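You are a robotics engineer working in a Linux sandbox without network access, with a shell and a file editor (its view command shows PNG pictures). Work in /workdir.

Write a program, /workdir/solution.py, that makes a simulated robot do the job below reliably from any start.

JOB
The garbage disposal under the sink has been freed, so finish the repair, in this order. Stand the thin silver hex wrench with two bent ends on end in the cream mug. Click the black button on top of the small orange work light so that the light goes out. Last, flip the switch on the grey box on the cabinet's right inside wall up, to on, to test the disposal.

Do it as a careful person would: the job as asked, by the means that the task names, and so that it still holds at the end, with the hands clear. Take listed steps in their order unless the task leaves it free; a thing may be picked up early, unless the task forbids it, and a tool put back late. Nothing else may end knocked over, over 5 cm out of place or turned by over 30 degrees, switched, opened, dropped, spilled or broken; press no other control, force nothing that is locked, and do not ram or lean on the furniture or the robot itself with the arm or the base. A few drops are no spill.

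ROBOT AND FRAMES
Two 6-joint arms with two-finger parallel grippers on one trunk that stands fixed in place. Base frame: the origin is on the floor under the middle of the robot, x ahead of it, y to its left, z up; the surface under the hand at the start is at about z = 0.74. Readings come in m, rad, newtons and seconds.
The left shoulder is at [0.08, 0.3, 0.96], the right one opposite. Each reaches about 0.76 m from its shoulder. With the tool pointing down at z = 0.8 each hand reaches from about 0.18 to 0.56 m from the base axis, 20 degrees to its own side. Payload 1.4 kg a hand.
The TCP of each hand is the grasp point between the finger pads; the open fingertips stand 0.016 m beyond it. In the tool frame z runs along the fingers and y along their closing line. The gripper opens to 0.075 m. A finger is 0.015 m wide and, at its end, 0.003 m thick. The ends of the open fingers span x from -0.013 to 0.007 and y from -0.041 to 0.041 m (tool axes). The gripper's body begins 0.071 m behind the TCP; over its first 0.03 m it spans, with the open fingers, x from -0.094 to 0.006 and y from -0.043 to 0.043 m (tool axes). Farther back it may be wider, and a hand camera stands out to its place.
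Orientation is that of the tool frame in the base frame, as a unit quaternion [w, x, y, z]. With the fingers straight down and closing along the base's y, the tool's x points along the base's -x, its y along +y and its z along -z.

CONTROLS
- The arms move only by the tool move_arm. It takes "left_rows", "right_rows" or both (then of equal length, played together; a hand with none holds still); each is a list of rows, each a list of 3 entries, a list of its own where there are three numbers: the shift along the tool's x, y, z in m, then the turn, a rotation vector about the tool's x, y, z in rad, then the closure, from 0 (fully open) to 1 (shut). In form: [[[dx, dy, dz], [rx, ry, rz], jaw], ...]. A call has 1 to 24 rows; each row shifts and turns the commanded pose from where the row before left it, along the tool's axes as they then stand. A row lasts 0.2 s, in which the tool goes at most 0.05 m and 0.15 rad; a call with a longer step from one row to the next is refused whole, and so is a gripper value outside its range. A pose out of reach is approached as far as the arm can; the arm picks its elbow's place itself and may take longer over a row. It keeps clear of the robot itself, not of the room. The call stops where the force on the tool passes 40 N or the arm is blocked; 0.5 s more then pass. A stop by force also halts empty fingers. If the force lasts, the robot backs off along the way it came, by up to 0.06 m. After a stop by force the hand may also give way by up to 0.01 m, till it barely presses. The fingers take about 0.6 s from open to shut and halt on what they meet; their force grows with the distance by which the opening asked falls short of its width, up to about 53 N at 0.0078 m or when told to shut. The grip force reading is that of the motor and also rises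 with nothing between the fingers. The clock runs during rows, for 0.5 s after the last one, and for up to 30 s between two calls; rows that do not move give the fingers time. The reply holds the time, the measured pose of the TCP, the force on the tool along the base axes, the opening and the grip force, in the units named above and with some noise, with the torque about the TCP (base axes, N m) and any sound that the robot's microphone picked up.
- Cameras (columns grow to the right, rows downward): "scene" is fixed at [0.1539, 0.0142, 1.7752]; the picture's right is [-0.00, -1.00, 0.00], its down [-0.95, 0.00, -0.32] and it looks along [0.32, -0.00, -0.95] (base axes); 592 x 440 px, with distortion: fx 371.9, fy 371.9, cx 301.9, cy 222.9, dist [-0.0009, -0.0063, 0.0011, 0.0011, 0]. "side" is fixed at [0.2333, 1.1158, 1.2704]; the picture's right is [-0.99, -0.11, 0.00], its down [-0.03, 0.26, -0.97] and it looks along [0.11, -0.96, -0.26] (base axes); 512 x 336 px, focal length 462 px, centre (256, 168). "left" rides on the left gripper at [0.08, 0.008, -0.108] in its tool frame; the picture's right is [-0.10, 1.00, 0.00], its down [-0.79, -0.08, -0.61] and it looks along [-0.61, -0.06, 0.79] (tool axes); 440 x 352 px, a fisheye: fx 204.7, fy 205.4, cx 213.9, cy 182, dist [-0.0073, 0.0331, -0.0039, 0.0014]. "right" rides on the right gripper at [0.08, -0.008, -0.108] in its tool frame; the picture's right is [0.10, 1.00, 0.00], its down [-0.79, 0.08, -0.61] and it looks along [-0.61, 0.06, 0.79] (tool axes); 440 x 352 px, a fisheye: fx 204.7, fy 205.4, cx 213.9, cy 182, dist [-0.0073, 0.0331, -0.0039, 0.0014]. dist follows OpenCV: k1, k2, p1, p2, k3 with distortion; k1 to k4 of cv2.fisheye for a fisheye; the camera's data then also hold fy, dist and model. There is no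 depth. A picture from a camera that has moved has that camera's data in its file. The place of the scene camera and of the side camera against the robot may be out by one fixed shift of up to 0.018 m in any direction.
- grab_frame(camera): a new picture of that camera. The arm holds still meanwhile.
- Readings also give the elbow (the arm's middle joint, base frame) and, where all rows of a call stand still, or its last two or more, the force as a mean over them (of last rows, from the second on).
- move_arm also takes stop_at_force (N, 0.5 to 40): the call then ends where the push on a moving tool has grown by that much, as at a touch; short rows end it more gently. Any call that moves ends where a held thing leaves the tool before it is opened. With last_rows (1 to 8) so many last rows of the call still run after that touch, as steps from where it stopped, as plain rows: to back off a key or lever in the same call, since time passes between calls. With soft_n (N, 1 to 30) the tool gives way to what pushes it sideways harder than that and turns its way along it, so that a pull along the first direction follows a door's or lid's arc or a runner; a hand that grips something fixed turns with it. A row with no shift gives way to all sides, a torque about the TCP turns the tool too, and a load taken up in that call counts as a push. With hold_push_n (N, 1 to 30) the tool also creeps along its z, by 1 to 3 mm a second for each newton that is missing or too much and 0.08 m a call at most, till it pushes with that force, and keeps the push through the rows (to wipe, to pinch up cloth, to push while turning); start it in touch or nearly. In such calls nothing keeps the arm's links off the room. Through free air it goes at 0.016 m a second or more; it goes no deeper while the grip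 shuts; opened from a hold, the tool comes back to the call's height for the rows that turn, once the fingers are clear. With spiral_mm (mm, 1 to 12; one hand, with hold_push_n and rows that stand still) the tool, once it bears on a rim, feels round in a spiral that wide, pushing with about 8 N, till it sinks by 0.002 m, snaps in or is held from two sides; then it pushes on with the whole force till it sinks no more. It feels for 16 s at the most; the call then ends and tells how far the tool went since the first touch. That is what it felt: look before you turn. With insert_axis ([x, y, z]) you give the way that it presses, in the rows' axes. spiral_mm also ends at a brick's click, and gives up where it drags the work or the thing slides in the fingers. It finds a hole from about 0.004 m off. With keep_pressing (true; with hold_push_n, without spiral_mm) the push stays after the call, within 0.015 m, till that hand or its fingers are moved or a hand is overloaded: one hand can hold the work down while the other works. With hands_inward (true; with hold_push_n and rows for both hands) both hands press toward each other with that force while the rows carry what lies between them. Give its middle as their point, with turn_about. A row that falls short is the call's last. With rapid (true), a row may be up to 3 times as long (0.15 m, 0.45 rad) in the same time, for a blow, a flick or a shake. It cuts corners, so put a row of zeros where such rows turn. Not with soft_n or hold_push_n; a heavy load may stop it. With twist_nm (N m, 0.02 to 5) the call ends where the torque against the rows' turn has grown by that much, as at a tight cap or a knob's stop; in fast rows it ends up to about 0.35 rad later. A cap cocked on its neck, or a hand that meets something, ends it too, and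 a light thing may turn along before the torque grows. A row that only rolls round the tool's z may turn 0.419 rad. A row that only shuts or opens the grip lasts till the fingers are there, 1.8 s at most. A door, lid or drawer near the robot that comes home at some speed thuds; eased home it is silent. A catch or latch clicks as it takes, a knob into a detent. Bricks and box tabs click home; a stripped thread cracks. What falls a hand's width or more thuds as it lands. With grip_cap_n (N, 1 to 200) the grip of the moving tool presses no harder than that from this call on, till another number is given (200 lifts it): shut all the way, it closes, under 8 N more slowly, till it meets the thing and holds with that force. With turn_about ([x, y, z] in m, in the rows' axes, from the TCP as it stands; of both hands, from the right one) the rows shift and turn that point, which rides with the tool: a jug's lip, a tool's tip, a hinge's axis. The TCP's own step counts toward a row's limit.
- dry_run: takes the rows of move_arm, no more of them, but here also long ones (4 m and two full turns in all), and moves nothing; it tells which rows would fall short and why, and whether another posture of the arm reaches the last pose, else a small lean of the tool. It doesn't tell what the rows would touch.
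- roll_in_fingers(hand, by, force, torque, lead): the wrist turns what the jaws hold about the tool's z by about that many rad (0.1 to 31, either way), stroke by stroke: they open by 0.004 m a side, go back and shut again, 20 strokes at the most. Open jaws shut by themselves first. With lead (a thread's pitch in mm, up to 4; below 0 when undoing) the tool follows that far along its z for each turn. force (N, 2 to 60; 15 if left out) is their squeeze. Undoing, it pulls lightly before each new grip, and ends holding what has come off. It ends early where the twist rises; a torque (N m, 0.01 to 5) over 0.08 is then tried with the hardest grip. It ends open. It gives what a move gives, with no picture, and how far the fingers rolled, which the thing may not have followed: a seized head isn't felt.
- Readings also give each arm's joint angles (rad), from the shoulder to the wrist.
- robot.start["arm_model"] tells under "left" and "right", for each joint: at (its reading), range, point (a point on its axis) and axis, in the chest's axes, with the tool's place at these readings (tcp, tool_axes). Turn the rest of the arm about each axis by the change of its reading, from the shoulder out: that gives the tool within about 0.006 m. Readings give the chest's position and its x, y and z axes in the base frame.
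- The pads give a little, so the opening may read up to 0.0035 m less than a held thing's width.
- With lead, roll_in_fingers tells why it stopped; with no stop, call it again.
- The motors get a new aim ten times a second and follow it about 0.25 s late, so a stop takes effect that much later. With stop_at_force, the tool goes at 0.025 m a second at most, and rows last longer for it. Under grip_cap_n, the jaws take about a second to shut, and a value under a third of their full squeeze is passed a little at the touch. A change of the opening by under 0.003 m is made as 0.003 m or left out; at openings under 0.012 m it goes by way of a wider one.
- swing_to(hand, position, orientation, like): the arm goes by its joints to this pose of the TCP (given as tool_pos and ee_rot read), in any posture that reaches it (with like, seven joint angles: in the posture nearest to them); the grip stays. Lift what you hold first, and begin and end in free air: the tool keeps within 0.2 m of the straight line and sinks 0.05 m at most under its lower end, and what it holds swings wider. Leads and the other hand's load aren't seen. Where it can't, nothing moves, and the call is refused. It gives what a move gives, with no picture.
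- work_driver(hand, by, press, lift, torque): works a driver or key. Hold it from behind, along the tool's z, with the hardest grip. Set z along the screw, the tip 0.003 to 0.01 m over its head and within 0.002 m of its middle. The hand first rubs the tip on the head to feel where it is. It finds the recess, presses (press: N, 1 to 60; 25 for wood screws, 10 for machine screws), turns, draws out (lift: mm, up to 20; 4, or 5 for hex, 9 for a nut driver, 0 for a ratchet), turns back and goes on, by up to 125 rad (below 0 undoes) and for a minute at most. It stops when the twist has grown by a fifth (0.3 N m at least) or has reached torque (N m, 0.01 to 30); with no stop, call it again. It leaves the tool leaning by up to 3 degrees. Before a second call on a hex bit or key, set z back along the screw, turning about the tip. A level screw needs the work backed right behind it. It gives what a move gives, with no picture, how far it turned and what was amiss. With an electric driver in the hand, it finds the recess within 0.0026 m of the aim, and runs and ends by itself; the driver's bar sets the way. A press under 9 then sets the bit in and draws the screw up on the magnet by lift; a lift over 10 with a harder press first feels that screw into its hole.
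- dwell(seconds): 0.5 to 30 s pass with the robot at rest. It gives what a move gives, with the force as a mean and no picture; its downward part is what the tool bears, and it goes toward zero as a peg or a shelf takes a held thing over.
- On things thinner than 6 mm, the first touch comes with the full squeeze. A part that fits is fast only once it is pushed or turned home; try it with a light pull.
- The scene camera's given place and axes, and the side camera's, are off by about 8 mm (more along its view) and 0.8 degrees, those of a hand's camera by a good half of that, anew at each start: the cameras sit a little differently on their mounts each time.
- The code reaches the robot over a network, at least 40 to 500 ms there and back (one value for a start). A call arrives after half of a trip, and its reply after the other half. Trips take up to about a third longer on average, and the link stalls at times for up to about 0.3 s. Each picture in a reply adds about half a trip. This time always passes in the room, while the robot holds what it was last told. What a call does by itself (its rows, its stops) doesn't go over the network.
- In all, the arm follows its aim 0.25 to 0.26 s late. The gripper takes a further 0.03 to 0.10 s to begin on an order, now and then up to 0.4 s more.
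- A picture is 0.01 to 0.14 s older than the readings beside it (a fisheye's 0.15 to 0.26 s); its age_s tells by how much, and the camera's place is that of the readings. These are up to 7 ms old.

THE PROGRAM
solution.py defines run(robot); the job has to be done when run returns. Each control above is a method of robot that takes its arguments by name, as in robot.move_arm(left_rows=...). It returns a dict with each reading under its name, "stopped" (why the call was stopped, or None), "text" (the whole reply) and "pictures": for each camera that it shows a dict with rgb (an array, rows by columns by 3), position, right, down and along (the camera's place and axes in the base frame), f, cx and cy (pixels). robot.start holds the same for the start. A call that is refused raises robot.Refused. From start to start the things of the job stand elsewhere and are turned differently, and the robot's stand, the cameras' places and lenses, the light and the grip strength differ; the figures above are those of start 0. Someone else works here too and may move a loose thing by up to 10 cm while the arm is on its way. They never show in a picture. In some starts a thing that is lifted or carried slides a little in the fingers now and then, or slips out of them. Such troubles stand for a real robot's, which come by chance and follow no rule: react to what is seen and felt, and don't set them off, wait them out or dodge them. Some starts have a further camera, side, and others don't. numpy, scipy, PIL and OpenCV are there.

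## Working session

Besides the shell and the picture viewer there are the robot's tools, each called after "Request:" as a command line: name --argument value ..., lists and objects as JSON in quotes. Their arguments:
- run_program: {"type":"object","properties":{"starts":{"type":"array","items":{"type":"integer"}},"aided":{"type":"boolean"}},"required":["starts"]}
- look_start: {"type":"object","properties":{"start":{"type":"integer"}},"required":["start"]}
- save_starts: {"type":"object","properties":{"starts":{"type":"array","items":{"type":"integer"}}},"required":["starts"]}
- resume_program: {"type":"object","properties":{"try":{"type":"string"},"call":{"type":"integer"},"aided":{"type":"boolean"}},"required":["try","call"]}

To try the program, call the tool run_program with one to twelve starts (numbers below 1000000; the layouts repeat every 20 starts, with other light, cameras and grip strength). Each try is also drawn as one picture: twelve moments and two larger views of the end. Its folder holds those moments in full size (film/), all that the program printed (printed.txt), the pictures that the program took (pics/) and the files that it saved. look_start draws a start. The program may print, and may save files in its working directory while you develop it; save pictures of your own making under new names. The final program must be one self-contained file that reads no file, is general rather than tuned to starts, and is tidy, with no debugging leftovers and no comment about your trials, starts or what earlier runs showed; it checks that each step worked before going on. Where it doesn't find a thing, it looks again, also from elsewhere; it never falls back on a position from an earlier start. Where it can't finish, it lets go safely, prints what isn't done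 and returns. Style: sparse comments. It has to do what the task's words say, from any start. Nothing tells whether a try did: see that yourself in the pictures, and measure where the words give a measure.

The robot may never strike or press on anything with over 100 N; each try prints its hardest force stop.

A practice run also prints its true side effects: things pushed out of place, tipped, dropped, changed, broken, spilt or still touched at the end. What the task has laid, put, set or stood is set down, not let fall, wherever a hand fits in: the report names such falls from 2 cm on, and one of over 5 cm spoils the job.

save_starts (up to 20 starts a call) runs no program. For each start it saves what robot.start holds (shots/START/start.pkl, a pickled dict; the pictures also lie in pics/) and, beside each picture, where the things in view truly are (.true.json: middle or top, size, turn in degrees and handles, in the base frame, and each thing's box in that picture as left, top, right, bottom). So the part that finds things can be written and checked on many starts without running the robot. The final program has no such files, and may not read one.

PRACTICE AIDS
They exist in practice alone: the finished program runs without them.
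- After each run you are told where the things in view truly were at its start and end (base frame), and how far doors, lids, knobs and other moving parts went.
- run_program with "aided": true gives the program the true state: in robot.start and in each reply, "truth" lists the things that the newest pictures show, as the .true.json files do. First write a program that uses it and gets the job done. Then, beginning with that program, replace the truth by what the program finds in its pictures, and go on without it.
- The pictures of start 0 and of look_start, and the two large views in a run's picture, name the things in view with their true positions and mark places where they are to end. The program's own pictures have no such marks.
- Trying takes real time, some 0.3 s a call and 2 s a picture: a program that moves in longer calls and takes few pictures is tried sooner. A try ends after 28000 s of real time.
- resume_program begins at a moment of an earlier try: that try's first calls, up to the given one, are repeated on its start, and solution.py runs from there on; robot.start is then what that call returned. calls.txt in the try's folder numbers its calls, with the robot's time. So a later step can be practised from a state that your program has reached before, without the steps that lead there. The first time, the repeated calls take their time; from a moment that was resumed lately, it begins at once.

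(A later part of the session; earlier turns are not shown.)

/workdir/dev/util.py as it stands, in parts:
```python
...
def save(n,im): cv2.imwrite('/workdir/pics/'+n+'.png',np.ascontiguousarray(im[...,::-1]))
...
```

Request:
run_program --starts '[499883,524188,595932,569213,528694,975876,803050,789255,704241,632406]'

```text
start 499883: the program ran to its end; ended at 262 s after 141 calls; force stops 0; side effects: none; picture: runs/032_start499883/film.png
truly, at the start (base frame, m): offset hex wrench middle [0.343, 0.034, 0.743], turned 96.0 degrees; mug middle [0.262, -0.186, 0.787], turned 48.0 degrees; work light button middle [0.385, 0.141, 0.825], slid to -0.0 (shut 0.0, open 0.003); disposal switch middle [0.767, -0.089, 1.034], turned to -25.0 degrees (shut -25.0, open 25.0); radish end middle [0.49, -0.334, 0.75], turned -5.0 degrees; radish end middle [0.502, -0.289, 0.751], turned -35.0 degrees; radish end middle [0.502, -0.379, 0.751], turned 25.0 degrees; work light middle [0.385, 0.141, 0.781], turned -90.0 degrees; adjustable spanner middle [0.47, 0.43, 0.748], turned -90.0 degrees; carrot end middle [0.52, -0.176, 0.755], turned -90.0 degrees; scrap bowl middle [0.52, -0.159, 0.774], turned -90.0 degrees; carrot end middle [0.505, -0.15, 0.755], turned -10.0 degrees; carrot end middle [0.535, -0.151, 0.755], turned -50.0 degrees; tongs middle [0.603, -0.385, 0.755], turned -90.0 degrees; water pump pliers middle [0.5, 0.07, 0.748], turned -82.0 degrees; flat screwdriver middle [0.6, 0.101, 0.755], turned -96.0 degrees
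truly, at the end (base frame, m): offset hex wrench middle [0.258, -0.21, 0.799], turned 91.0 degrees; mug middle [0.262, -0.186, 0.787], turned 48.0 degrees; work light button middle [0.385, 0.141, 0.825], slid to -0.0 (shut 0.0, open 0.003); disposal switch middle [0.767, -0.089, 1.046], turned to 24.8 degrees (shut -25.0, open 25.0); adjustable spanner middle [0.47, 0.43, 0.748], turned -90.0 degrees; scrubbing brush middle [0.522, -0.59, 0.782], turned -5.0 degrees; radish end middle [0.502, -0.379, 0.751], turned 25.0 degrees; radish end middle [0.49, -0.334, 0.75], turned -5.0 degrees; sponge middle [0.5, 0.605, 0.756]; radish end middle [0.502, -0.289, 0.751], turned -35.0 degrees; right cabinet door middle [0.657, -0.378, 1.047], turned to 177.0 degrees (shut 0.0, open 178.0); work light middle [0.385, 0.141, 0.781], turned -90.0 degrees
truly, parts that move: work light button slides from 0 (shut) to 3 (open) mm: -0 at the start, -0 to 1.8 on the way, -0 at the end; disposal switch turns from -25 (shut) to 25 (open) degrees: -25 at the start, -25 to 24.8 on the way, 24.8 at the end; right cabinet door turns from 0 (shut) to 178 (open) degrees: 177 at the start, 177 to 177 on the way, 177 at the end

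start 524188: the program ran to its end; ended at 169 s after 90 calls; force stops 0; side effects: none; picture: runs/032_start524188/film.png
truly, at the start (base frame, m): offset hex wrench middle [0.316, -0.013, 0.743], turned -180.0 degrees; mug middle [0.364, -0.142, 0.787], turned 63.0 degrees; work light button middle [0.413, 0.2, 0.825], slid to -0.0 (shut 0.0, open 0.003); disposal switch middle [0.767, -0.089, 1.034], turned to -25.0 degrees (shut -25.0, open 25.0); work light middle [0.413, 0.2, 0.781], turned -90.0 degrees; radish end middle [0.518, -0.275, 0.75], turned -5.0 degrees; radish end middle [0.53, -0.32, 0.751], turned 25.0 degrees; adjustable spanner middle [0.47, 0.43, 0.748], turned -90.0 degrees; radish end middle [0.53, -0.23, 0.751], turned -35.0 degrees; water pump pliers middle [0.528, 0.129, 0.748], turned -82.0 degrees; tongs middle [0.63, -0.326, 0.755], turned -90.0 degrees; carrot end middle [0.548, -0.117, 0.755], turned -90.0 degrees; scrap bowl middle [0.548, -0.1, 0.774], turned -90.0 degrees; carrot end middle [0.533, -0.091, 0.755], turned -10.0 degrees; flat screwdriver middle [0.628, 0.16, 0.755], turned -96.0 degrees; carrot end middle [0.563, -0.092, 0.755], turned -50.0 degrees
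truly, at the end (base frame, m): offset hex wrench middle [0.37, -0.164, 0.799], turned 118.0 degrees; mug middle [0.364, -0.142, 0.787], turned 63.0 degrees; work light button middle [0.413, 0.2, 0.825], slid to -0.0 (shut 0.0, open 0.003); disposal switch middle [0.767, -0.089, 1.046], turned to 25.0 degrees (shut -25.0, open 25.0); adjustable spanner middle [0.47, 0.43, 0.748], turned -90.0 degrees; scrubbing brush middle [0.522, -0.59, 0.782], turned -5.0 degrees; sponge middle [0.5, 0.605, 0.756]; work light middle [0.413, 0.2, 0.781], turned -90.0 degrees; right cabinet door middle [0.657, -0.378, 1.047], turned to 177.0 degrees (shut 0.0, open 178.0); radish end middle [0.53, -0.32, 0.751], turned 25.0 degrees
truly, parts that move: work light button slides from 0 (shut) to 3 (open) mm: -0 at the start, -0 to 2.3 on the way, -0 at the end; disposal switch turns from -25 (shut) to 25 (open) degrees: -25 at the start, -25 to 25 on the way, 25 at the end; right cabinet door turns from 0 (shut) to 178 (open) degrees: 177 at the start, 177 to 177 on the way, 177 at the end

start 595932: the program ran to its end; ended at 173 s after 91 calls; force stops 0; side effects: none; picture: runs/032_start595932/film.png
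truly, at the start (base frame, m): offset hex wrench middle [0.293, 0.01, 0.743], turned -141.0 degrees; mug middle [0.27, -0.146, 0.787], turned -163.0 degrees; work light button middle [0.385, 0.199, 0.825], slid to -0.0 (shut 0.0, open 0.003); disposal switch middle [0.767, -0.039, 1.034], turned to -25.0 degrees (shut -25.0, open 25.0); work light middle [0.385, 0.199, 0.781], turned -90.0 degrees; radish end middle [0.49, -0.276, 0.75], turned -5.0 degrees; radish end middle [0.502, -0.321, 0.751], turned 25.0 degrees; radish end middle [0.502, -0.231, 0.751], turned -35.0 degrees; adjustable spanner middle [0.47, 0.48, 0.748], turned -90.0 degrees; water pump pliers middle [0.5, 0.128, 0.748], turned -82.0 degrees; tongs middle [0.603, -0.327, 0.755], turned -90.0 degrees; carrot end middle [0.52, -0.118, 0.755], turned -90.0 degrees; scrap bowl middle [0.52, -0.101, 0.774], turned -90.0 degrees; carrot end middle [0.505, -0.092, 0.755], turned -10.0 degrees; flat screwdriver middle [0.6, 0.159, 0.755], turned -96.0 degrees; carrot end middle [0.535, -0.093, 0.755], turned -50.0 degrees
truly, at the end (base frame, m): offset hex wrench middle [0.292, -0.158, 0.801], turned 78.0 degrees; mug middle [0.27, -0.146, 0.787], turned -163.0 degrees; work light button middle [0.385, 0.199, 0.825], slid to -0.0 (shut 0.0, open 0.003); disposal switch middle [0.767, -0.039, 1.046], turned to 25.0 degrees (shut -25.0, open 25.0); adjustable spanner middle [0.47, 0.48, 0.748], turned -90.0 degrees; scrubbing brush middle [0.522, -0.54, 0.782], turned -5.0 degrees; work light middle [0.385, 0.199, 0.781], turned -90.0 degrees; radish end middle [0.502, -0.321, 0.751], turned 25.0 degrees; sponge middle [0.5, 0.655, 0.756]; radish end middle [0.49, -0.276, 0.75], turned -5.0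 degrees
truly, parts that move: work light button slides from 0 (shut) to 3 (open) mm: -0 at the start, -0 to 1.5 on the way, -0 at the end; disposal switch turns from -25 (shut) to 25 (open) degrees: -25 at the start, -25 to 25 on the way, 25 at the end; right cabinet door turns from 0 (shut) to 178 (open) degrees: 177 at the start, 177 to 177 on the way, 177 at the end; tank temperature dial turns from -70 (shut) to 70 (open) degrees: 0 at the start, 0 to 0 on the way, 0 at the end

start 569213: the program ran to its end; ended at 187 s after 101 calls; force stops 0; side effects: none; picture: runs/032_start569213/film.png
truly, at the start (base frame, m): offset hex wrench middle [0.328, -0.045, 0.743], turned -39.0 degrees; mug middle [0.377, -0.28, 0.787], turned -65.0 degrees; work light button middle [0.475, 0.15, 0.825], slid to -0.0 (shut 0.0, open 0.003); disposal switch middle [0.817, -0.139, 1.034], turned to -25.0 degrees (shut -25.0, open 25.0); adjustable spanner middle [0.52, 0.38, 0.748], turned -90.0 degrees; work light middle [0.475, 0.15, 0.781], turned -90.0 degrees; radish end middle [0.58, -0.325, 0.75], turned -5.0 degrees; radish end middle [0.592, -0.28, 0.751], turned -35.0 degrees; radish end middle [0.592, -0.37, 0.751], turned 25.0 degrees; carrot end middle [0.61, -0.167, 0.755], turned -90.0 degrees; scrap bowl middle [0.61, -0.15, 0.774], turned -90.0 degrees; carrot end middle [0.595, -0.141, 0.755], turned -10.0 degrees; carrot end middle [0.625, -0.142, 0.755], turned -50.0 degrees; water pump pliers middle [0.59, 0.079, 0.748], turned -82.0 degrees; sponge middle [0.55, 0.555, 0.756]; tongs middle [0.692, -0.376, 0.755], turned -90.0 degrees
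truly, at the end (base frame, m): offset hex wrench middle [0.374, -0.252, 0.798], turned 55.0 degrees; mug middle [0.378, -0.28, 0.787], turned -65.0 degrees; work light button middle [0.475, 0.15, 0.825], slid to -0.0 (shut 0.0, open 0.003); disposal switch middle [0.817, -0.139, 1.046], turned to 25.0 degrees (shut -25.0, open 25.0); adjustable spanner middle [0.52, 0.38, 0.748], turned -90.0 degrees; sponge middle [0.55, 0.555, 0.756]
truly, parts that move: work light button slides from 0 (shut) to 3 (open) mm: -0 at the start, -0 to 1.5 on the way, -0 at the end; disposal switch turns from -25 (shut) to 25 (open) degrees: -25 at the start, -25 to 25 on the way, 25 at the end; right cabinet door turns from 0 (shut) to 178 (open) degrees: 177 at the start, 177 to 177 on the way, 177 at the end; tank temperature dial turns from -70 (shut) to 70 (open) degrees: 0 at the start, 0 to 0 on the way, 0 at the end

start 528694: the program ran to its end; ended at 182 s after 91 calls; force stops 0; side effects: none; picture: runs/032_start528694/film.png
truly, at the start (base frame, m): offset hex wrench middle [0.373, -0.084, 0.743], turned -83.0 degrees; mug middle [0.568, -0.211, 0.787], turned 109.0 degrees; work light button middle [0.37, 0.104, 0.825], slid to -0.0 (shut 0.0, open 0.003); disposal switch middle [0.818, 0.197, 1.034], turned to -25.0 degrees (shut -25.0, open 25.0); flat screwdriver middle [0.55, 0.228, 0.755], turned -51.0 degrees; adjustable spanner middle [0.24, 0.354, 0.748], turned -45.0 degrees; work light middle [0.37, 0.104, 0.781], turned -45.0 degrees; water pump pliers middle [0.501, 0.135, 0.748], turned -37.0 degrees; sponge middle [0.138, 0.499, 0.756]; carrot end middle [0.661, -0.017, 0.755], turned 35.0 degrees; scrap bowl middle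 [0.677, -0.013, 0.774], turned -45.0 degrees; carrot end middle [0.689, -0.025, 0.755], turned -45.0 degrees; carrot end middle [0.682, 0.004, 0.755], turned -5.0 degrees; radish end middle [0.757, -0.117, 0.751], turned 10.0 degrees; radish end middle [0.78, -0.158, 0.75], turned 40.0 degrees
truly, at the end (base frame, m): offset hex wrench middle [0.583, -0.228, 0.797], turned -36.0 degrees; mug middle [0.568, -0.211, 0.787], turned 110.0 degrees; work light button middle [0.37, 0.104, 0.825], slid to -0.0 (shut 0.0, open 0.003); disposal switch middle [0.818, 0.197, 1.046], turned to 25.0 degrees (shut -25.0, open 25.0); sponge middle [0.138, 0.499, 0.756]; adjustable spanner middle [0.24, 0.354, 0.748], turned -45.0 degrees; dish cloth middle [0.046, 0.68, 0.741], its own corners [[-0.135, 0.682, 0.741], [0.037, 0.505, 0.741], [0.218, 0.676, 0.741], [0.047, 0.854, 0.742]], 100% lying open; green cleaner bottle middle [0.387, 0.818, 0.878], turned -173.0 degrees
truly, parts that move: work light button slides from 0 (shut) to 3 (open) mm: -0 at the start, -0 to 1.5 on the way, -0 at the end; disposal switch turns from -25 (shut) to 25 (open) degrees: -25 at the start, -25 to 25 on the way, 25 at the end; right cabinet door turns from 0 (shut) to 178 (open) degrees: 177 at the start, 177 to 177 on the way, 177 at the end; tank temperature dial turns from -70 (shut) to 70 (open) degrees: 0 at the start, 0 to 0 on the way, 0 at the end

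start 975876: the program ran to its end; ended at 199 s after 93 calls; force stops 0; side effects: none; picture: runs/032_start975876/film.png
truly, at the start (base frame, m): offset hex wrench middle [0.51, 0.006, 0.743], turned 150.0 degrees; mug middle [0.29, -0.175, 0.787], turned -67.0 degrees; work light button middle [0.611, 0.096, 0.825], slid to -0.0 (shut 0.0, open 0.003); disposal switch middle [0.762, -0.464, 1.034], turned to -25.0 degrees (shut -25.0, open 25.0); radish end middle [0.39, -0.291, 0.751], turned -80.0 degrees; radish end middle [0.349, -0.314, 0.75], turned -50.0 degrees; radish end middle [0.326, -0.354, 0.751], turned -20.0 degrees; carrot end middle [0.482, -0.223, 0.755], turned -135.0 degrees; scrap bowl middle [0.494, -0.211, 0.774], turned -135.0 degrees; tongs middle [0.393, -0.43, 0.755], turned -135.0 degrees; carrot end middle [0.49, -0.195, 0.755], turned -55.0 degrees; carrot end middle [0.511, -0.216, 0.755], turned -95.0 degrees; work light middle [0.611, 0.096, 0.781], turned -135.0 degrees; right cabinet door middle [0.48, -0.59, 1.047], turned to 177.0 degrees (shut 0.0, open 178.0); scrubbing brush middle [0.235, -0.644, 0.782], turned -50.0 degrees; water pump pliers middle [0.642, -0.035, 0.748], turned -127.0 degrees
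truly, at the end (base frame, m): offset hex wrench middle [0.278, -0.149, 0.797], turned 72.0 degrees; mug middle [0.29, -0.175, 0.787], turned -67.0 degrees; work light button middle [0.611, 0.096, 0.825], slid to -0.0 (shut 0.0, open 0.003); disposal switch middle [0.762, -0.464, 1.046], turned to 25.0 degrees (shut -25.0, open 25.0); right cabinet door middle [0.48, -0.59, 1.047], turned to 177.0 degrees (shut 0.0, open 178.0); scrubbing brush middle [0.235, -0.644, 0.782], turned -50.0 degrees; radish end middle [0.326, -0.354, 0.751], turned -20.0 degrees; tongs middle [0.393, -0.43, 0.755], turned -135.0 degrees; radish end middle [0.349, -0.314, 0.75], turned -50.0 degrees; radish end middle [0.39, -0.291, 0.751], turned -80.0 degrees
truly, parts that move: work light button slides from 0 (shut) to 3 (open) mm: -0 at the start, -0 to 1.4 on the way, -0 at the end; disposal switch turns from -25 (shut) to 25 (open) degrees: -25 at the start, -25 to 25 on the way, 25 at the end; right cabinet door turns from 0 (shut) to 178 (open) degrees: 177 at the start, 177 to 177 on the way, 177 at the end; tank temperature dial turns from -70 (shut) to 70 (open) degrees: 0 at the start, 0 to 0 on the way, 0 at the end

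start 803050: the program ran to its end; ended at 303 s after 144 calls; force stops 0; side effects: none; picture: runs/032_start803050/film.png
truly, at the start (base frame, m): offset hex wrench middle [0.563, -0.024, 0.743], turned 47.0 degrees; mug middle [0.343, -0.088, 0.787], turned -5.0 degrees; work light button middle [0.673, 0.058, 0.825], slid to -0.0 (shut 0.0, open 0.003); disposal switch middle [0.762, -0.393, 1.034], turned to -25.0 degrees (shut -25.0, open 25.0); radish end middle [0.412, -0.352, 0.75], turned -50.0 degrees; radish end middle [0.452, -0.329, 0.751], turned -80.0 degrees; radish end middle [0.388, -0.392, 0.751], turned -20.0 degrees; carrot end middle [0.544, -0.262, 0.755], turned -135.0 degrees; scrap bowl middle [0.556, -0.25, 0.774], turned -135.0 degrees; carrot end middle [0.552, -0.233, 0.755], turned -55.0 degrees; tongs middle [0.455, -0.468, 0.755], turned -135.0 degrees; carrot end middle [0.573, -0.254, 0.755], turned -95.0 degrees; right cabinet door middle [0.48, -0.52, 1.047], turned to 177.0 degrees (shut 0.0, open 178.0); scrubbing brush middle [0.235, -0.574, 0.782], turned -50.0 degrees; work light middle [0.673, 0.058, 0.781], turned -135.0 degrees; water pump pliers middle [0.704, -0.073, 0.748], turned -127.0 degrees
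truly, at the end (base frame, m): offset hex wrench middle [0.344, -0.094, 0.802], turned -51.0 degrees; mug middle [0.343, -0.088, 0.787], turned -5.0 degrees; work light button middle [0.673, 0.058, 0.825], slid to -0.0 (shut 0.0, open 0.003); disposal switch middle [0.762, -0.393, 1.046], turned to 25.0 degrees (shut -25.0, open 25.0); right cabinet door middle [0.48, -0.52, 1.047], turned to 177.0 degrees (shut 0.0, open 178.0); scrubbing brush middle [0.235, -0.574, 0.782], turned -50.0 degrees; radish end middle [0.388, -0.392, 0.751], turned -20.0 degrees; radish end middle [0.412, -0.352, 0.75], turned -50.0 degrees; tongs middle [0.455, -0.468, 0.755], turned -135.0 degrees; radish end middle [0.452, -0.329, 0.751], turned -80.0 degrees
truly, parts that move: work light button slides from 0 (shut) to 3 (open) mm: -0 at the start, -0 to 2.7 on the way, -0 at the end; disposal switch turns from -25 (shut) to 25 (open) degrees: -25 at the start, -25 to 25 on the way, 25 at the end; right cabinet door turns from 0 (shut) to 178 (open) degrees: 177 at the start, 177 to 177 on the way, 177 at the end; bench cupboard door turns from 0 (shut) to 108 (open) degrees: 0 at the start, 0 to 0 on the way, 0 at the end; tank temperature dial turns from -70 (shut) to 70 (open) degrees: 0 at the start, 0 to 0 on the way, 0 at the end

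start 789255: the program ran to its end; ended at 195 s after 89 calls; force stops 0; side effects: none; picture: runs/032_start789255/film.png
truly, at the start (base frame, m): offset hex wrench middle [0.279, 0.23, 0.743], turned -4.0 degrees; mug middle [0.281, -0.102, 0.787], turned -58.0 degrees; work light button middle [0.357, 0.35, 0.825], slid to -0.0 (shut 0.0, open 0.003); disposal switch middle [0.817, 0.061, 1.034], turned to -25.0 degrees (shut -25.0, open 25.0); work light middle [0.357, 0.35, 0.781], turned -90.0 degrees; water pump pliers middle [0.472, 0.279, 0.748], turned -82.0 degrees; radish end middle [0.474, -0.17, 0.751], turned 25.0 degrees; flat screwdriver middle [0.572, 0.31, 0.755], turned -96.0 degrees; radish end middle [0.462, -0.125, 0.75], turned -5.0 degrees; scrubbing brush middle [0.572, -0.44, 0.782], turned -5.0 degrees; tongs middle [0.575, -0.176, 0.755], turned -90.0 degrees; radish end middle [0.474, -0.08, 0.751], turned -35.0 degrees; carrot end middle [0.477, 0.059, 0.755], turned -10.0 degrees; scrap bowl middle [0.492, 0.05, 0.774], turned -90.0 degrees; carrot end middle [0.507, 0.058, 0.755], turned -50.0 degrees; carrot end middle [0.492, 0.033, 0.755], turned -90.0 degrees
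truly, at the end (base frame, m): offset hex wrench middle [0.28, -0.096, 0.798], turned -85.0 degrees; mug middle [0.28, -0.102, 0.787], turned -58.0 degrees; work light button middle [0.357, 0.35, 0.825], slid to -0.0 (shut 0.0, open 0.003); disposal switch middle [0.817, 0.061, 1.046], turned to 25.0 degrees (shut -25.0, open 25.0); work light middle [0.357, 0.35, 0.781], turned -90.0 degrees; water pump pliers middle [0.472, 0.279, 0.748], turned -82.0 degrees; adjustable spanner middle [0.52, 0.58, 0.748], turned -90.0 degrees; scrubbing brush middle [0.572, -0.44, 0.782], turned -5.0 degrees
truly, parts that move: work light button slides from 0 (shut) to 3 (open) mm: -0 at the start, -0 to 2.6 on the way, -0 at the end; disposal switch turns from -25 (shut) to 25 (open) degrees: -25 at the start, -25 to 25 on the way, 25 at the end; right cabinet door turns from 0 (shut) to 178 (open) degrees: 177 at the start, 177 to 177 on the way, 177 at the end; tank temperature dial turns from -70 (shut) to 70 (open) degrees: 0 at the start, 0 to 0 on the way, 0 at the end

start 704241: the program ran to its end; ended at 257 s after 139 calls; force stops 0; side effects: none; picture: runs/032_start704241/film.png
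truly, at the start (base frame, m): offset hex wrench middle [0.497, -0.179, 0.743], turned -143.0 degrees; mug middle [0.594, -0.28, 0.787], turned -69.0 degrees; work light button middle [0.387, 0.086, 0.825], slid to -0.0 (shut 0.0, open 0.003); disposal switch middle [0.818, 0.197, 1.034], turned to -25.0 degrees (shut -25.0, open 25.0); adjustable spanner middle [0.24, 0.354, 0.748], turned -45.0 degrees; flat screwdriver middle [0.568, 0.21, 0.755], turned -51.0 degrees; work light middle [0.387, 0.086, 0.781], turned -45.0 degrees; water pump pliers middle [0.519, 0.117, 0.748], turned -37.0 degrees; carrot end middle [0.679, -0.035, 0.755], turned 35.0 degrees; scrap bowl middle [0.695, -0.03, 0.774], turned -45.0 degrees; carrot end middle [0.707, -0.042, 0.755], turned -45.0 degrees; radish end middle [0.774, -0.135, 0.751], turned 10.0 degrees; carrot end middle [0.699, -0.014, 0.755], turned -5.0 degrees; radish end middle [0.798, -0.175, 0.75], turned 40.0 degrees
truly, at the end (base frame, m): offset hex wrench middle [0.605, -0.254, 0.802], turned 10.0 degrees; mug middle [0.594, -0.28, 0.787], turned -69.0 degrees; work light button middle [0.387, 0.086, 0.825], slid to -0.0 (shut 0.0, open 0.003); disposal switch middle [0.818, 0.197, 1.046], turned to 25.0 degrees (shut -25.0, open 25.0); adjustable spanner middle [0.24, 0.354, 0.748], turned -45.0 degrees; white bottle cap middle [0.387, 0.818, 1.009], turned -173.0 degrees; green cleaner bottle middle [0.387, 0.818, 0.878], turned -173.0 degrees
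truly, parts that move: work light button slides from 0 (shut) to 3 (open) mm: -0 at the start, -0 to 2.2 on the way, -0 at the end; disposal switch turns from -25 (shut) to 25 (open) degrees: -25 at the start, -25 to 25 on the way, 25 at the end; right cabinet door turns from 0 (shut) to 178 (open) degrees: 177 at the start, 177 to 177 on the way, 177 at the end; tank temperature dial turns from -70 (shut) to 70 (open) degrees: 0 at the start, 0 to 0 on the way, 0 at the end

start 632406: the program ran to its end; ended at 204 s after 117 calls; force stops 0; side effects: none; picture: runs/032_start632406/film.png
truly, at the start (base frame, m): offset hex wrench middle [0.281, -0.033, 0.743], turned 77.0 degrees; mug middle [0.254, -0.189, 0.787], turned -166.0 degrees; work light button middle [0.301, 0.2, 0.825], slid to -0.0 (shut 0.0, open 0.003); disposal switch middle [0.717, -0.089, 1.034], turned to -25.0 degrees (shut -25.0, open 25.0); radish end middle [0.406, -0.275, 0.75], turned -5.0 degrees; radish end middle [0.418, -0.32, 0.751], turned 25.0 degrees; radish end middle [0.418, -0.23, 0.751], turned -35.0 degrees; work light middle [0.301, 0.2, 0.781], turned -90.0 degrees; tongs middle [0.519, -0.326, 0.755], turned -90.0 degrees; adjustable spanner middle [0.42, 0.43, 0.748], turned -90.0 degrees; water pump pliers middle [0.416, 0.129, 0.748], turned -82.0 degrees; flat screwdriver middle [0.516, 0.16, 0.755], turned -96.0 degrees; carrot end middle [0.436, -0.117, 0.755], turned -90.0 degrees; scrap bowl middle [0.436, -0.1, 0.774], turned -90.0 degrees; carrot end middle [0.421, -0.091, 0.755], turned -10.0 degrees; carrot end middle [0.451, -0.092, 0.755], turned -50.0 degrees
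truly, at the end (base frame, m): offset hex wrench middle [0.267, -0.171, 0.798], turned 86.0 degrees; mug middle [0.255, -0.188, 0.787], turned -161.0 degrees; work light button middle [0.301, 0.2, 0.825], slid to -0.0 (shut 0.0, open 0.003); disposal switch middle [0.717, -0.089, 1.046], turned to 25.0 degrees (shut -25.0, open 25.0); adjustable spanner middle [0.42, 0.43, 0.748], turned -90.0 degrees; scrubbing brush middle [0.472, -0.59, 0.782], turned -5.0 degrees; sponge middle [0.45, 0.605, 0.756]; radish end middle [0.418, -0.32, 0.751], turned 25.0 degrees; work light middle [0.301, 0.2, 0.781], turned -90.0 degrees; right cabinet door middle [0.607, -0.378, 1.047], turned to 177.0 degrees (shut 0.0, open 178.0); radish end middle [0.406, -0.275, 0.75], turned -5.0 degrees; radish end middle [0.418, -0.23, 0.751], turned -35.0 degrees; tongs middle [0.519, -0.326, 0.755], turned -90.0 degrees
truly, parts that move: work light button slides from 0 (shut) to 3 (open) mm: -0 at the start, -0 to 1.7 on the way, -0 at the end; disposal switch turns from -25 (shut) to 25 (open) degrees: -25 at the start, -25 to 25 on the way, 25 at the end; right cabinet door turns from 0 (shut) to 178 (open) degrees: 177 at the start, 177 to 177 on the way, 177 at the end; tank temperature dial turns from -70 (shut) to 70 (open) degrees: 0 at the start, 0 to 0 on the way, 0 at the end
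```

```bash
cd /workdir/dev; cat > ends.py <<'E'
import sys, glob, numpy as np
from PIL import Image, ImageDraw
runs = sorted(glob.glob('/workdir/runs/%s_start*' % sys.argv[1]))
W, H = 320, 230
sheet = Image.new('RGB', (4 * W, H * ((len(runs) + 1) // 2)))
for i, d in enumerate(runs):
    fs = sorted(glob.glob(d + '/film/*.png'))
    for j, f in enumerate((fs[0], fs[-1])):
        im = Image.open(f).convert('RGB'); w, h = im.size
        im = im.crop((int(.18 * w), int(.12 * h), int(.82 * w), int(.74 * h))).resize((W, H), Image.LANCZOS)
        ImageDraw.Draw(im).text((3, 3), d.split('start')[-1] + (' end' if j else ' start'), fill=(255, 255, 0))
        sheet.paste(im, ((2 * (i % 2) + j) * W, (i // 2) * H))
sheet.save('/workdir/pics/ends.png')
E
python ends.py 032; for d in ../runs/032_start*; do echo "$d: $(cat $d/printed.txt)"; done; head -30 ../runs/032_start632406/calls.txt | cut -c1-200
```

```text
../runs/032_start499883: 
../runs/032_start524188: 
../runs/032_start528694: 
../runs/032_start569213: 
../runs/032_start595932: 
../runs/032_start632406: 
../runs/032_start704241: 
../runs/032_start789255: 
../runs/032_start803050: 
../runs/032_start975876: 
1 7.9 s move_arm
2 9.5 s move_arm
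3 12.2 s move_arm
4 14.8 s move_arm
5 15.2 s grab_frame
6 34.2 s move_arm
7 34.5 s grab_frame
8 40.5 s move_arm
9 41.4 s move_arm
10 42.2 s move_arm
11 42.6 s grab_frame
12 45.8 s move_arm
13 46.7 s move_arm
14 47.5 s move_arm
15 48.4 s move_arm
16 49.2 s move_arm
17 50.1 s move_arm
18 50.9 s move_arm
19 51.8 s move_arm
20 52.6 s move_arm
21 53.4 s move_arm
22 54.3 s move_arm
23 55.1 s move_arm
24 56.0 s move_arm
25 56.8 s move_arm
26 58.1 s move_arm
27 60.0 s move_arm
28 60.4 s grab_frame
29 62.6 s move_arm
30 67.7 s move_arm
```

View /workdir/pics/ends.png

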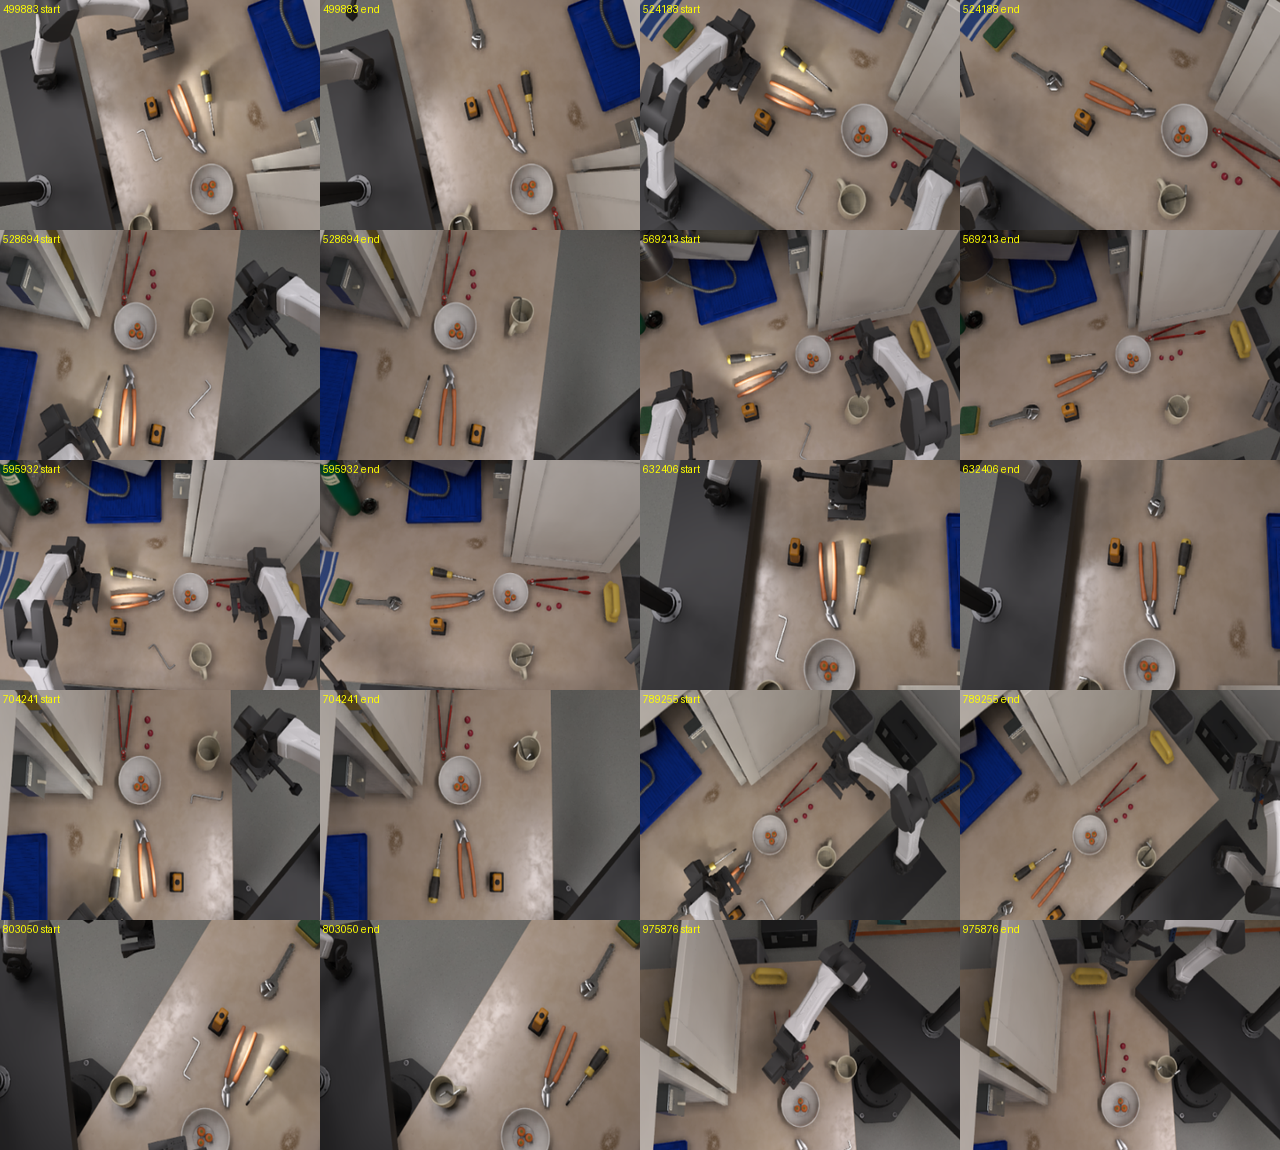

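View /workdir/runs/032_start975876/film.png

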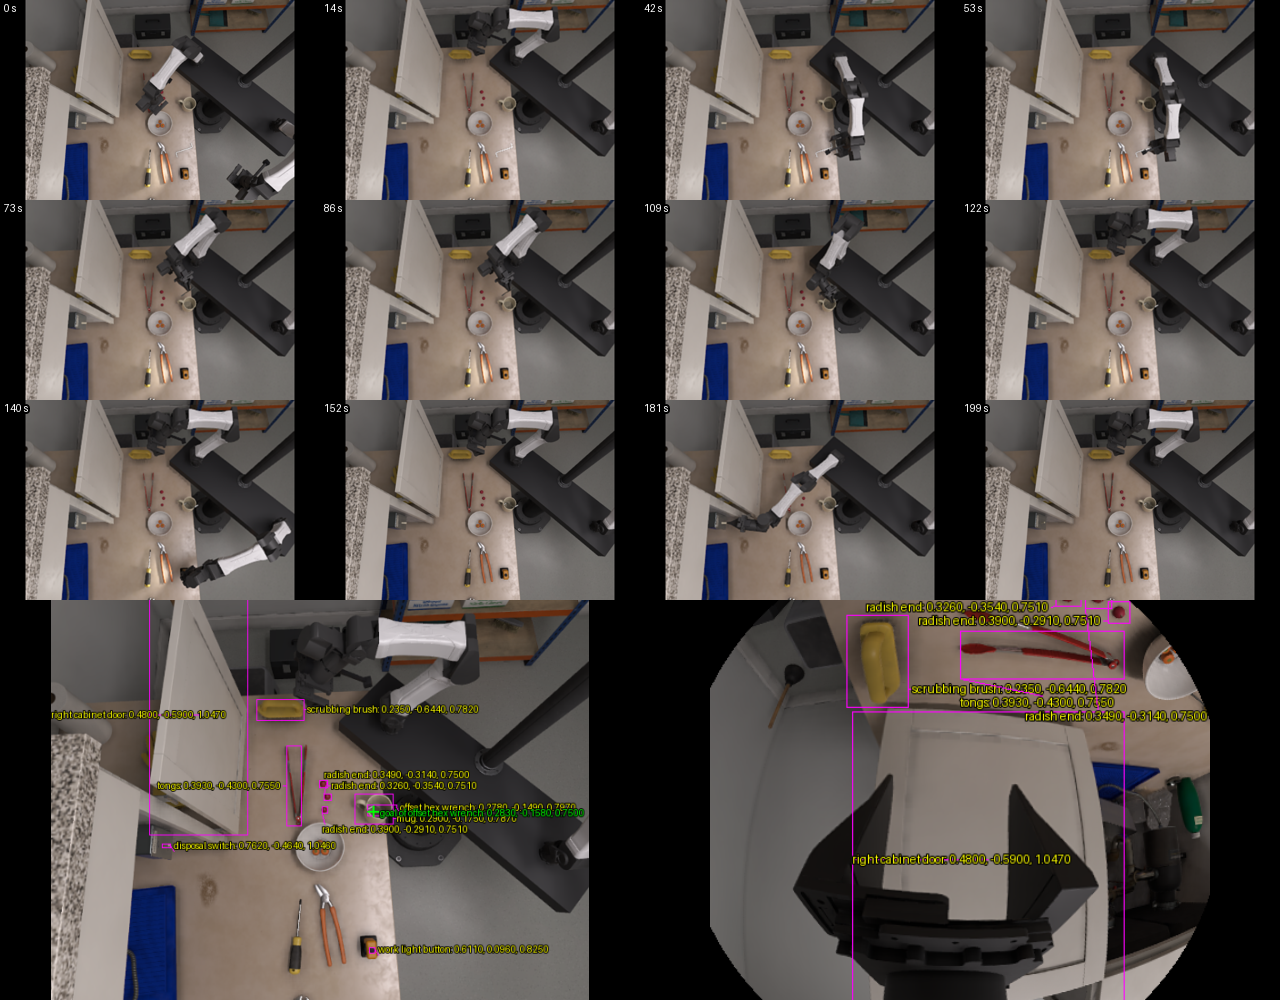

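View /workdir/runs/032_start632406/film.png

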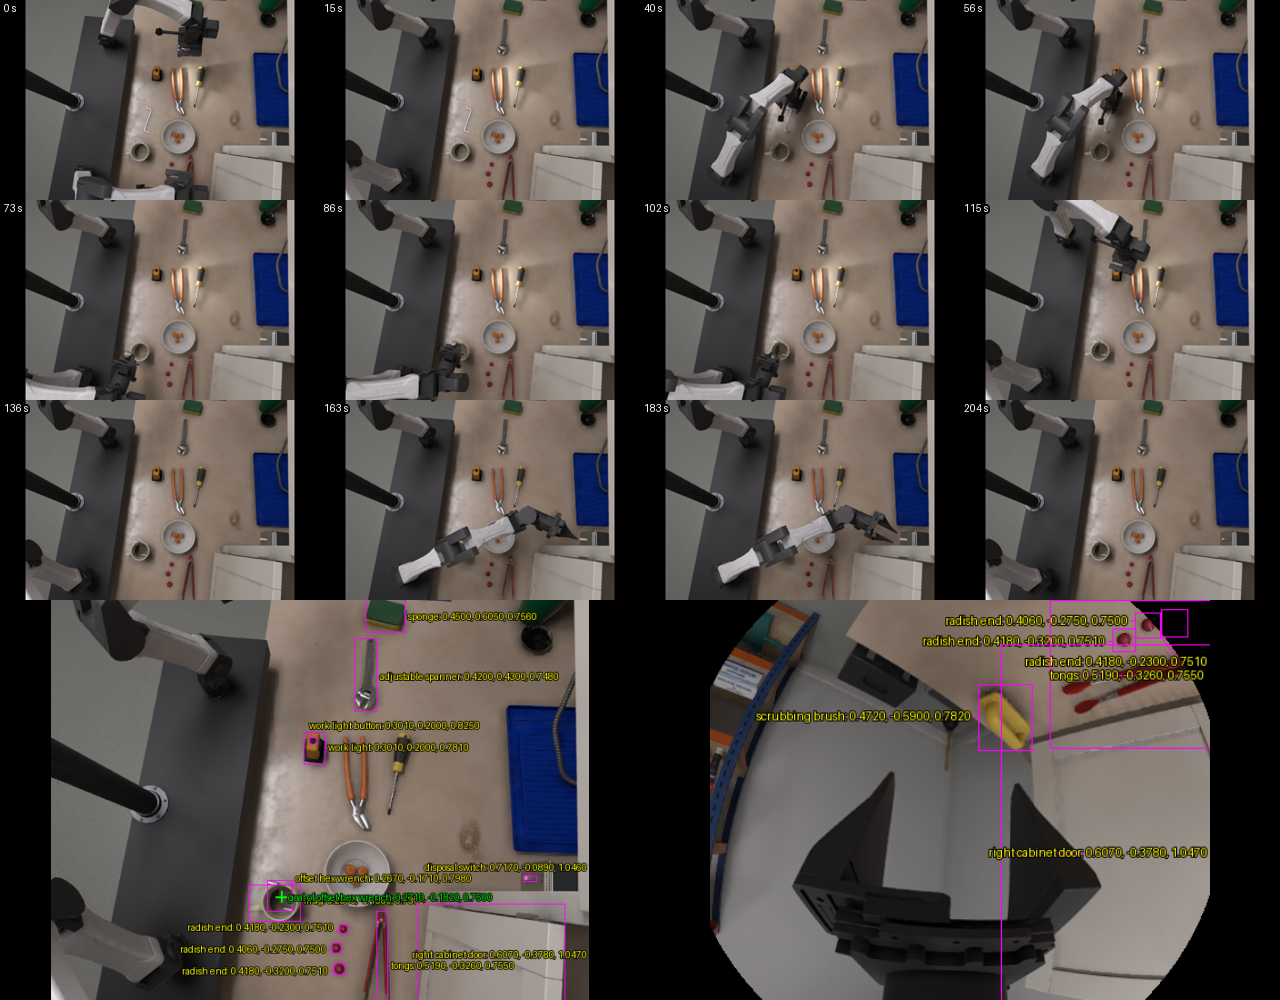

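```bash
cd /workdir/runs/032_start632406; ls . pics; sed -n 28,120p calls.txt | awk '{printf "%s:%s %s | ", $1,$2,substr($4,1,5)}'
```

```text
.:
calls.txt
film
film.png
pics
printed.txt
solution.py

pics:
000_left.json
000_left.png
000_right.json
000_right.png
000_scene.json
000_scene.png
000_side.json
000_side.png
007_scene.json
007_scene.png
010_right.json
010_right.png
015_right.json
015_right.png
035_right.json
035_right.png
040_right.json
040_right.png
044_right.json
044_right.png
049_right.json
049_right.png
071_scene.json
071_scene.png
074_left.json
074_left.png
077_left.json
077_left.png
092_scene.json
092_scene.png
095_right.json
095_right.png
097_right.json
097_right.png
102_right.json
102_right.png
104_right.json
104_right.png
119_right.json
119_right.png
123_right.json
123_right.png
126_right.json
126_right.png
140_right.json
140_right.png
28:60.4 grab_ | 29:62.6 move_ | 30:67.7 move_ | 31:68.0 grab_ | 32:72.7 move_ | 33:73.6 move_ | 34:74.0 grab_ | 35:79.6 move_ | 36:80.5 move_ | 37:81.3 move_ | 38:81.7 grab_ | 39:85.6 move_ | 40:88.4 move_ | 41:89.3 move_ | 42:90.1 move_ | 43:91.0 move_ | 44:91.8 move_ | 45:92.7 move_ | 46:93.5 move_ | 47:94.4 move_ | 48:95.2 move_ | 49:96.1 move_ | 50:97.0 move_ | 51:97.8 move_ | 52:98.9 move_ | 53:100.4 move_ | 54:101.5 move_ | 55:106.4 move_ | 56:106.8 grab_ | 57:115.2 move_ | 58:115.6 grab_ | 59:119.3 move_ | 60:120.1 move_ | 61:120.6 grab_ | 62:123.2 move_ | 63:124.0 move_ | 64:124.9 move_ | 65:125.7 move_ | 66:126.6 move_ | 67:127.5 move_ | 68:128.3 move_ | 69:129.2 move_ | 70:130.6 move_ | 71:132.1 move_ | 72:132.9 move_ | 73:136.0 move_ | 74:136.4 grab_ | 75:146.7 move_ | 76:147.1 grab_ | 77:152.5 move_ | 78:152.9 grab_ | 79:154.6 move_ | 80:156.5 move_ | 81:157.3 move_ | 82:157.7 grab_ | 83:160.1 move_ | 84:160.5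 grab_ | 85:161.9 move_ | 86:163.2 move_ | 87:164.6 move_ | 88:165.5 move_ | 89:166.3 move_ | 90:167.2 move_ | 91:168.0 move_ | 92:169.8 move_ | 93:170.7 swing | 94:172.7 move_ | 95:174.6 move_ | 96:175.9 move_ | 97:176.2 grab_ | 98:178.4 move_ | 99:179.3 move_ | 100:180.2 move_ | 101:180.7 grab_ | 102:183.4 move_ | 103:183.8 grab_ | 104:185.2 move_ | 105:186.2 move_ | 106:187.5 move_ | 107:188.3 move_ | 108:189.2 move_ | 109:190.1 move_ | 110:190.9 move_ | 111:192.9 move_ | 112:193.8 swing | 113:195.8 move_ | 114:198.0 move_ | 115:199.2 move_ | 116:199.6 grab_ | 117:204.2 move_ | 
```

```bash
cd /workdir/runs/032_start632406/pics; python -c "
from PIL import Image
fs=['104','119','126','140']
s=Image.new('RGB',(1320,1056))
for i,f in enumerate(fs):
    im=Image.open(f+'_right.png').convert('RGB').resize((660,528),Image.LANCZOS); s.paste(im,((i%2)*660,(i//2)*528))
s.save('/workdir/pics/o.png')"
```

```text
(no output)
```

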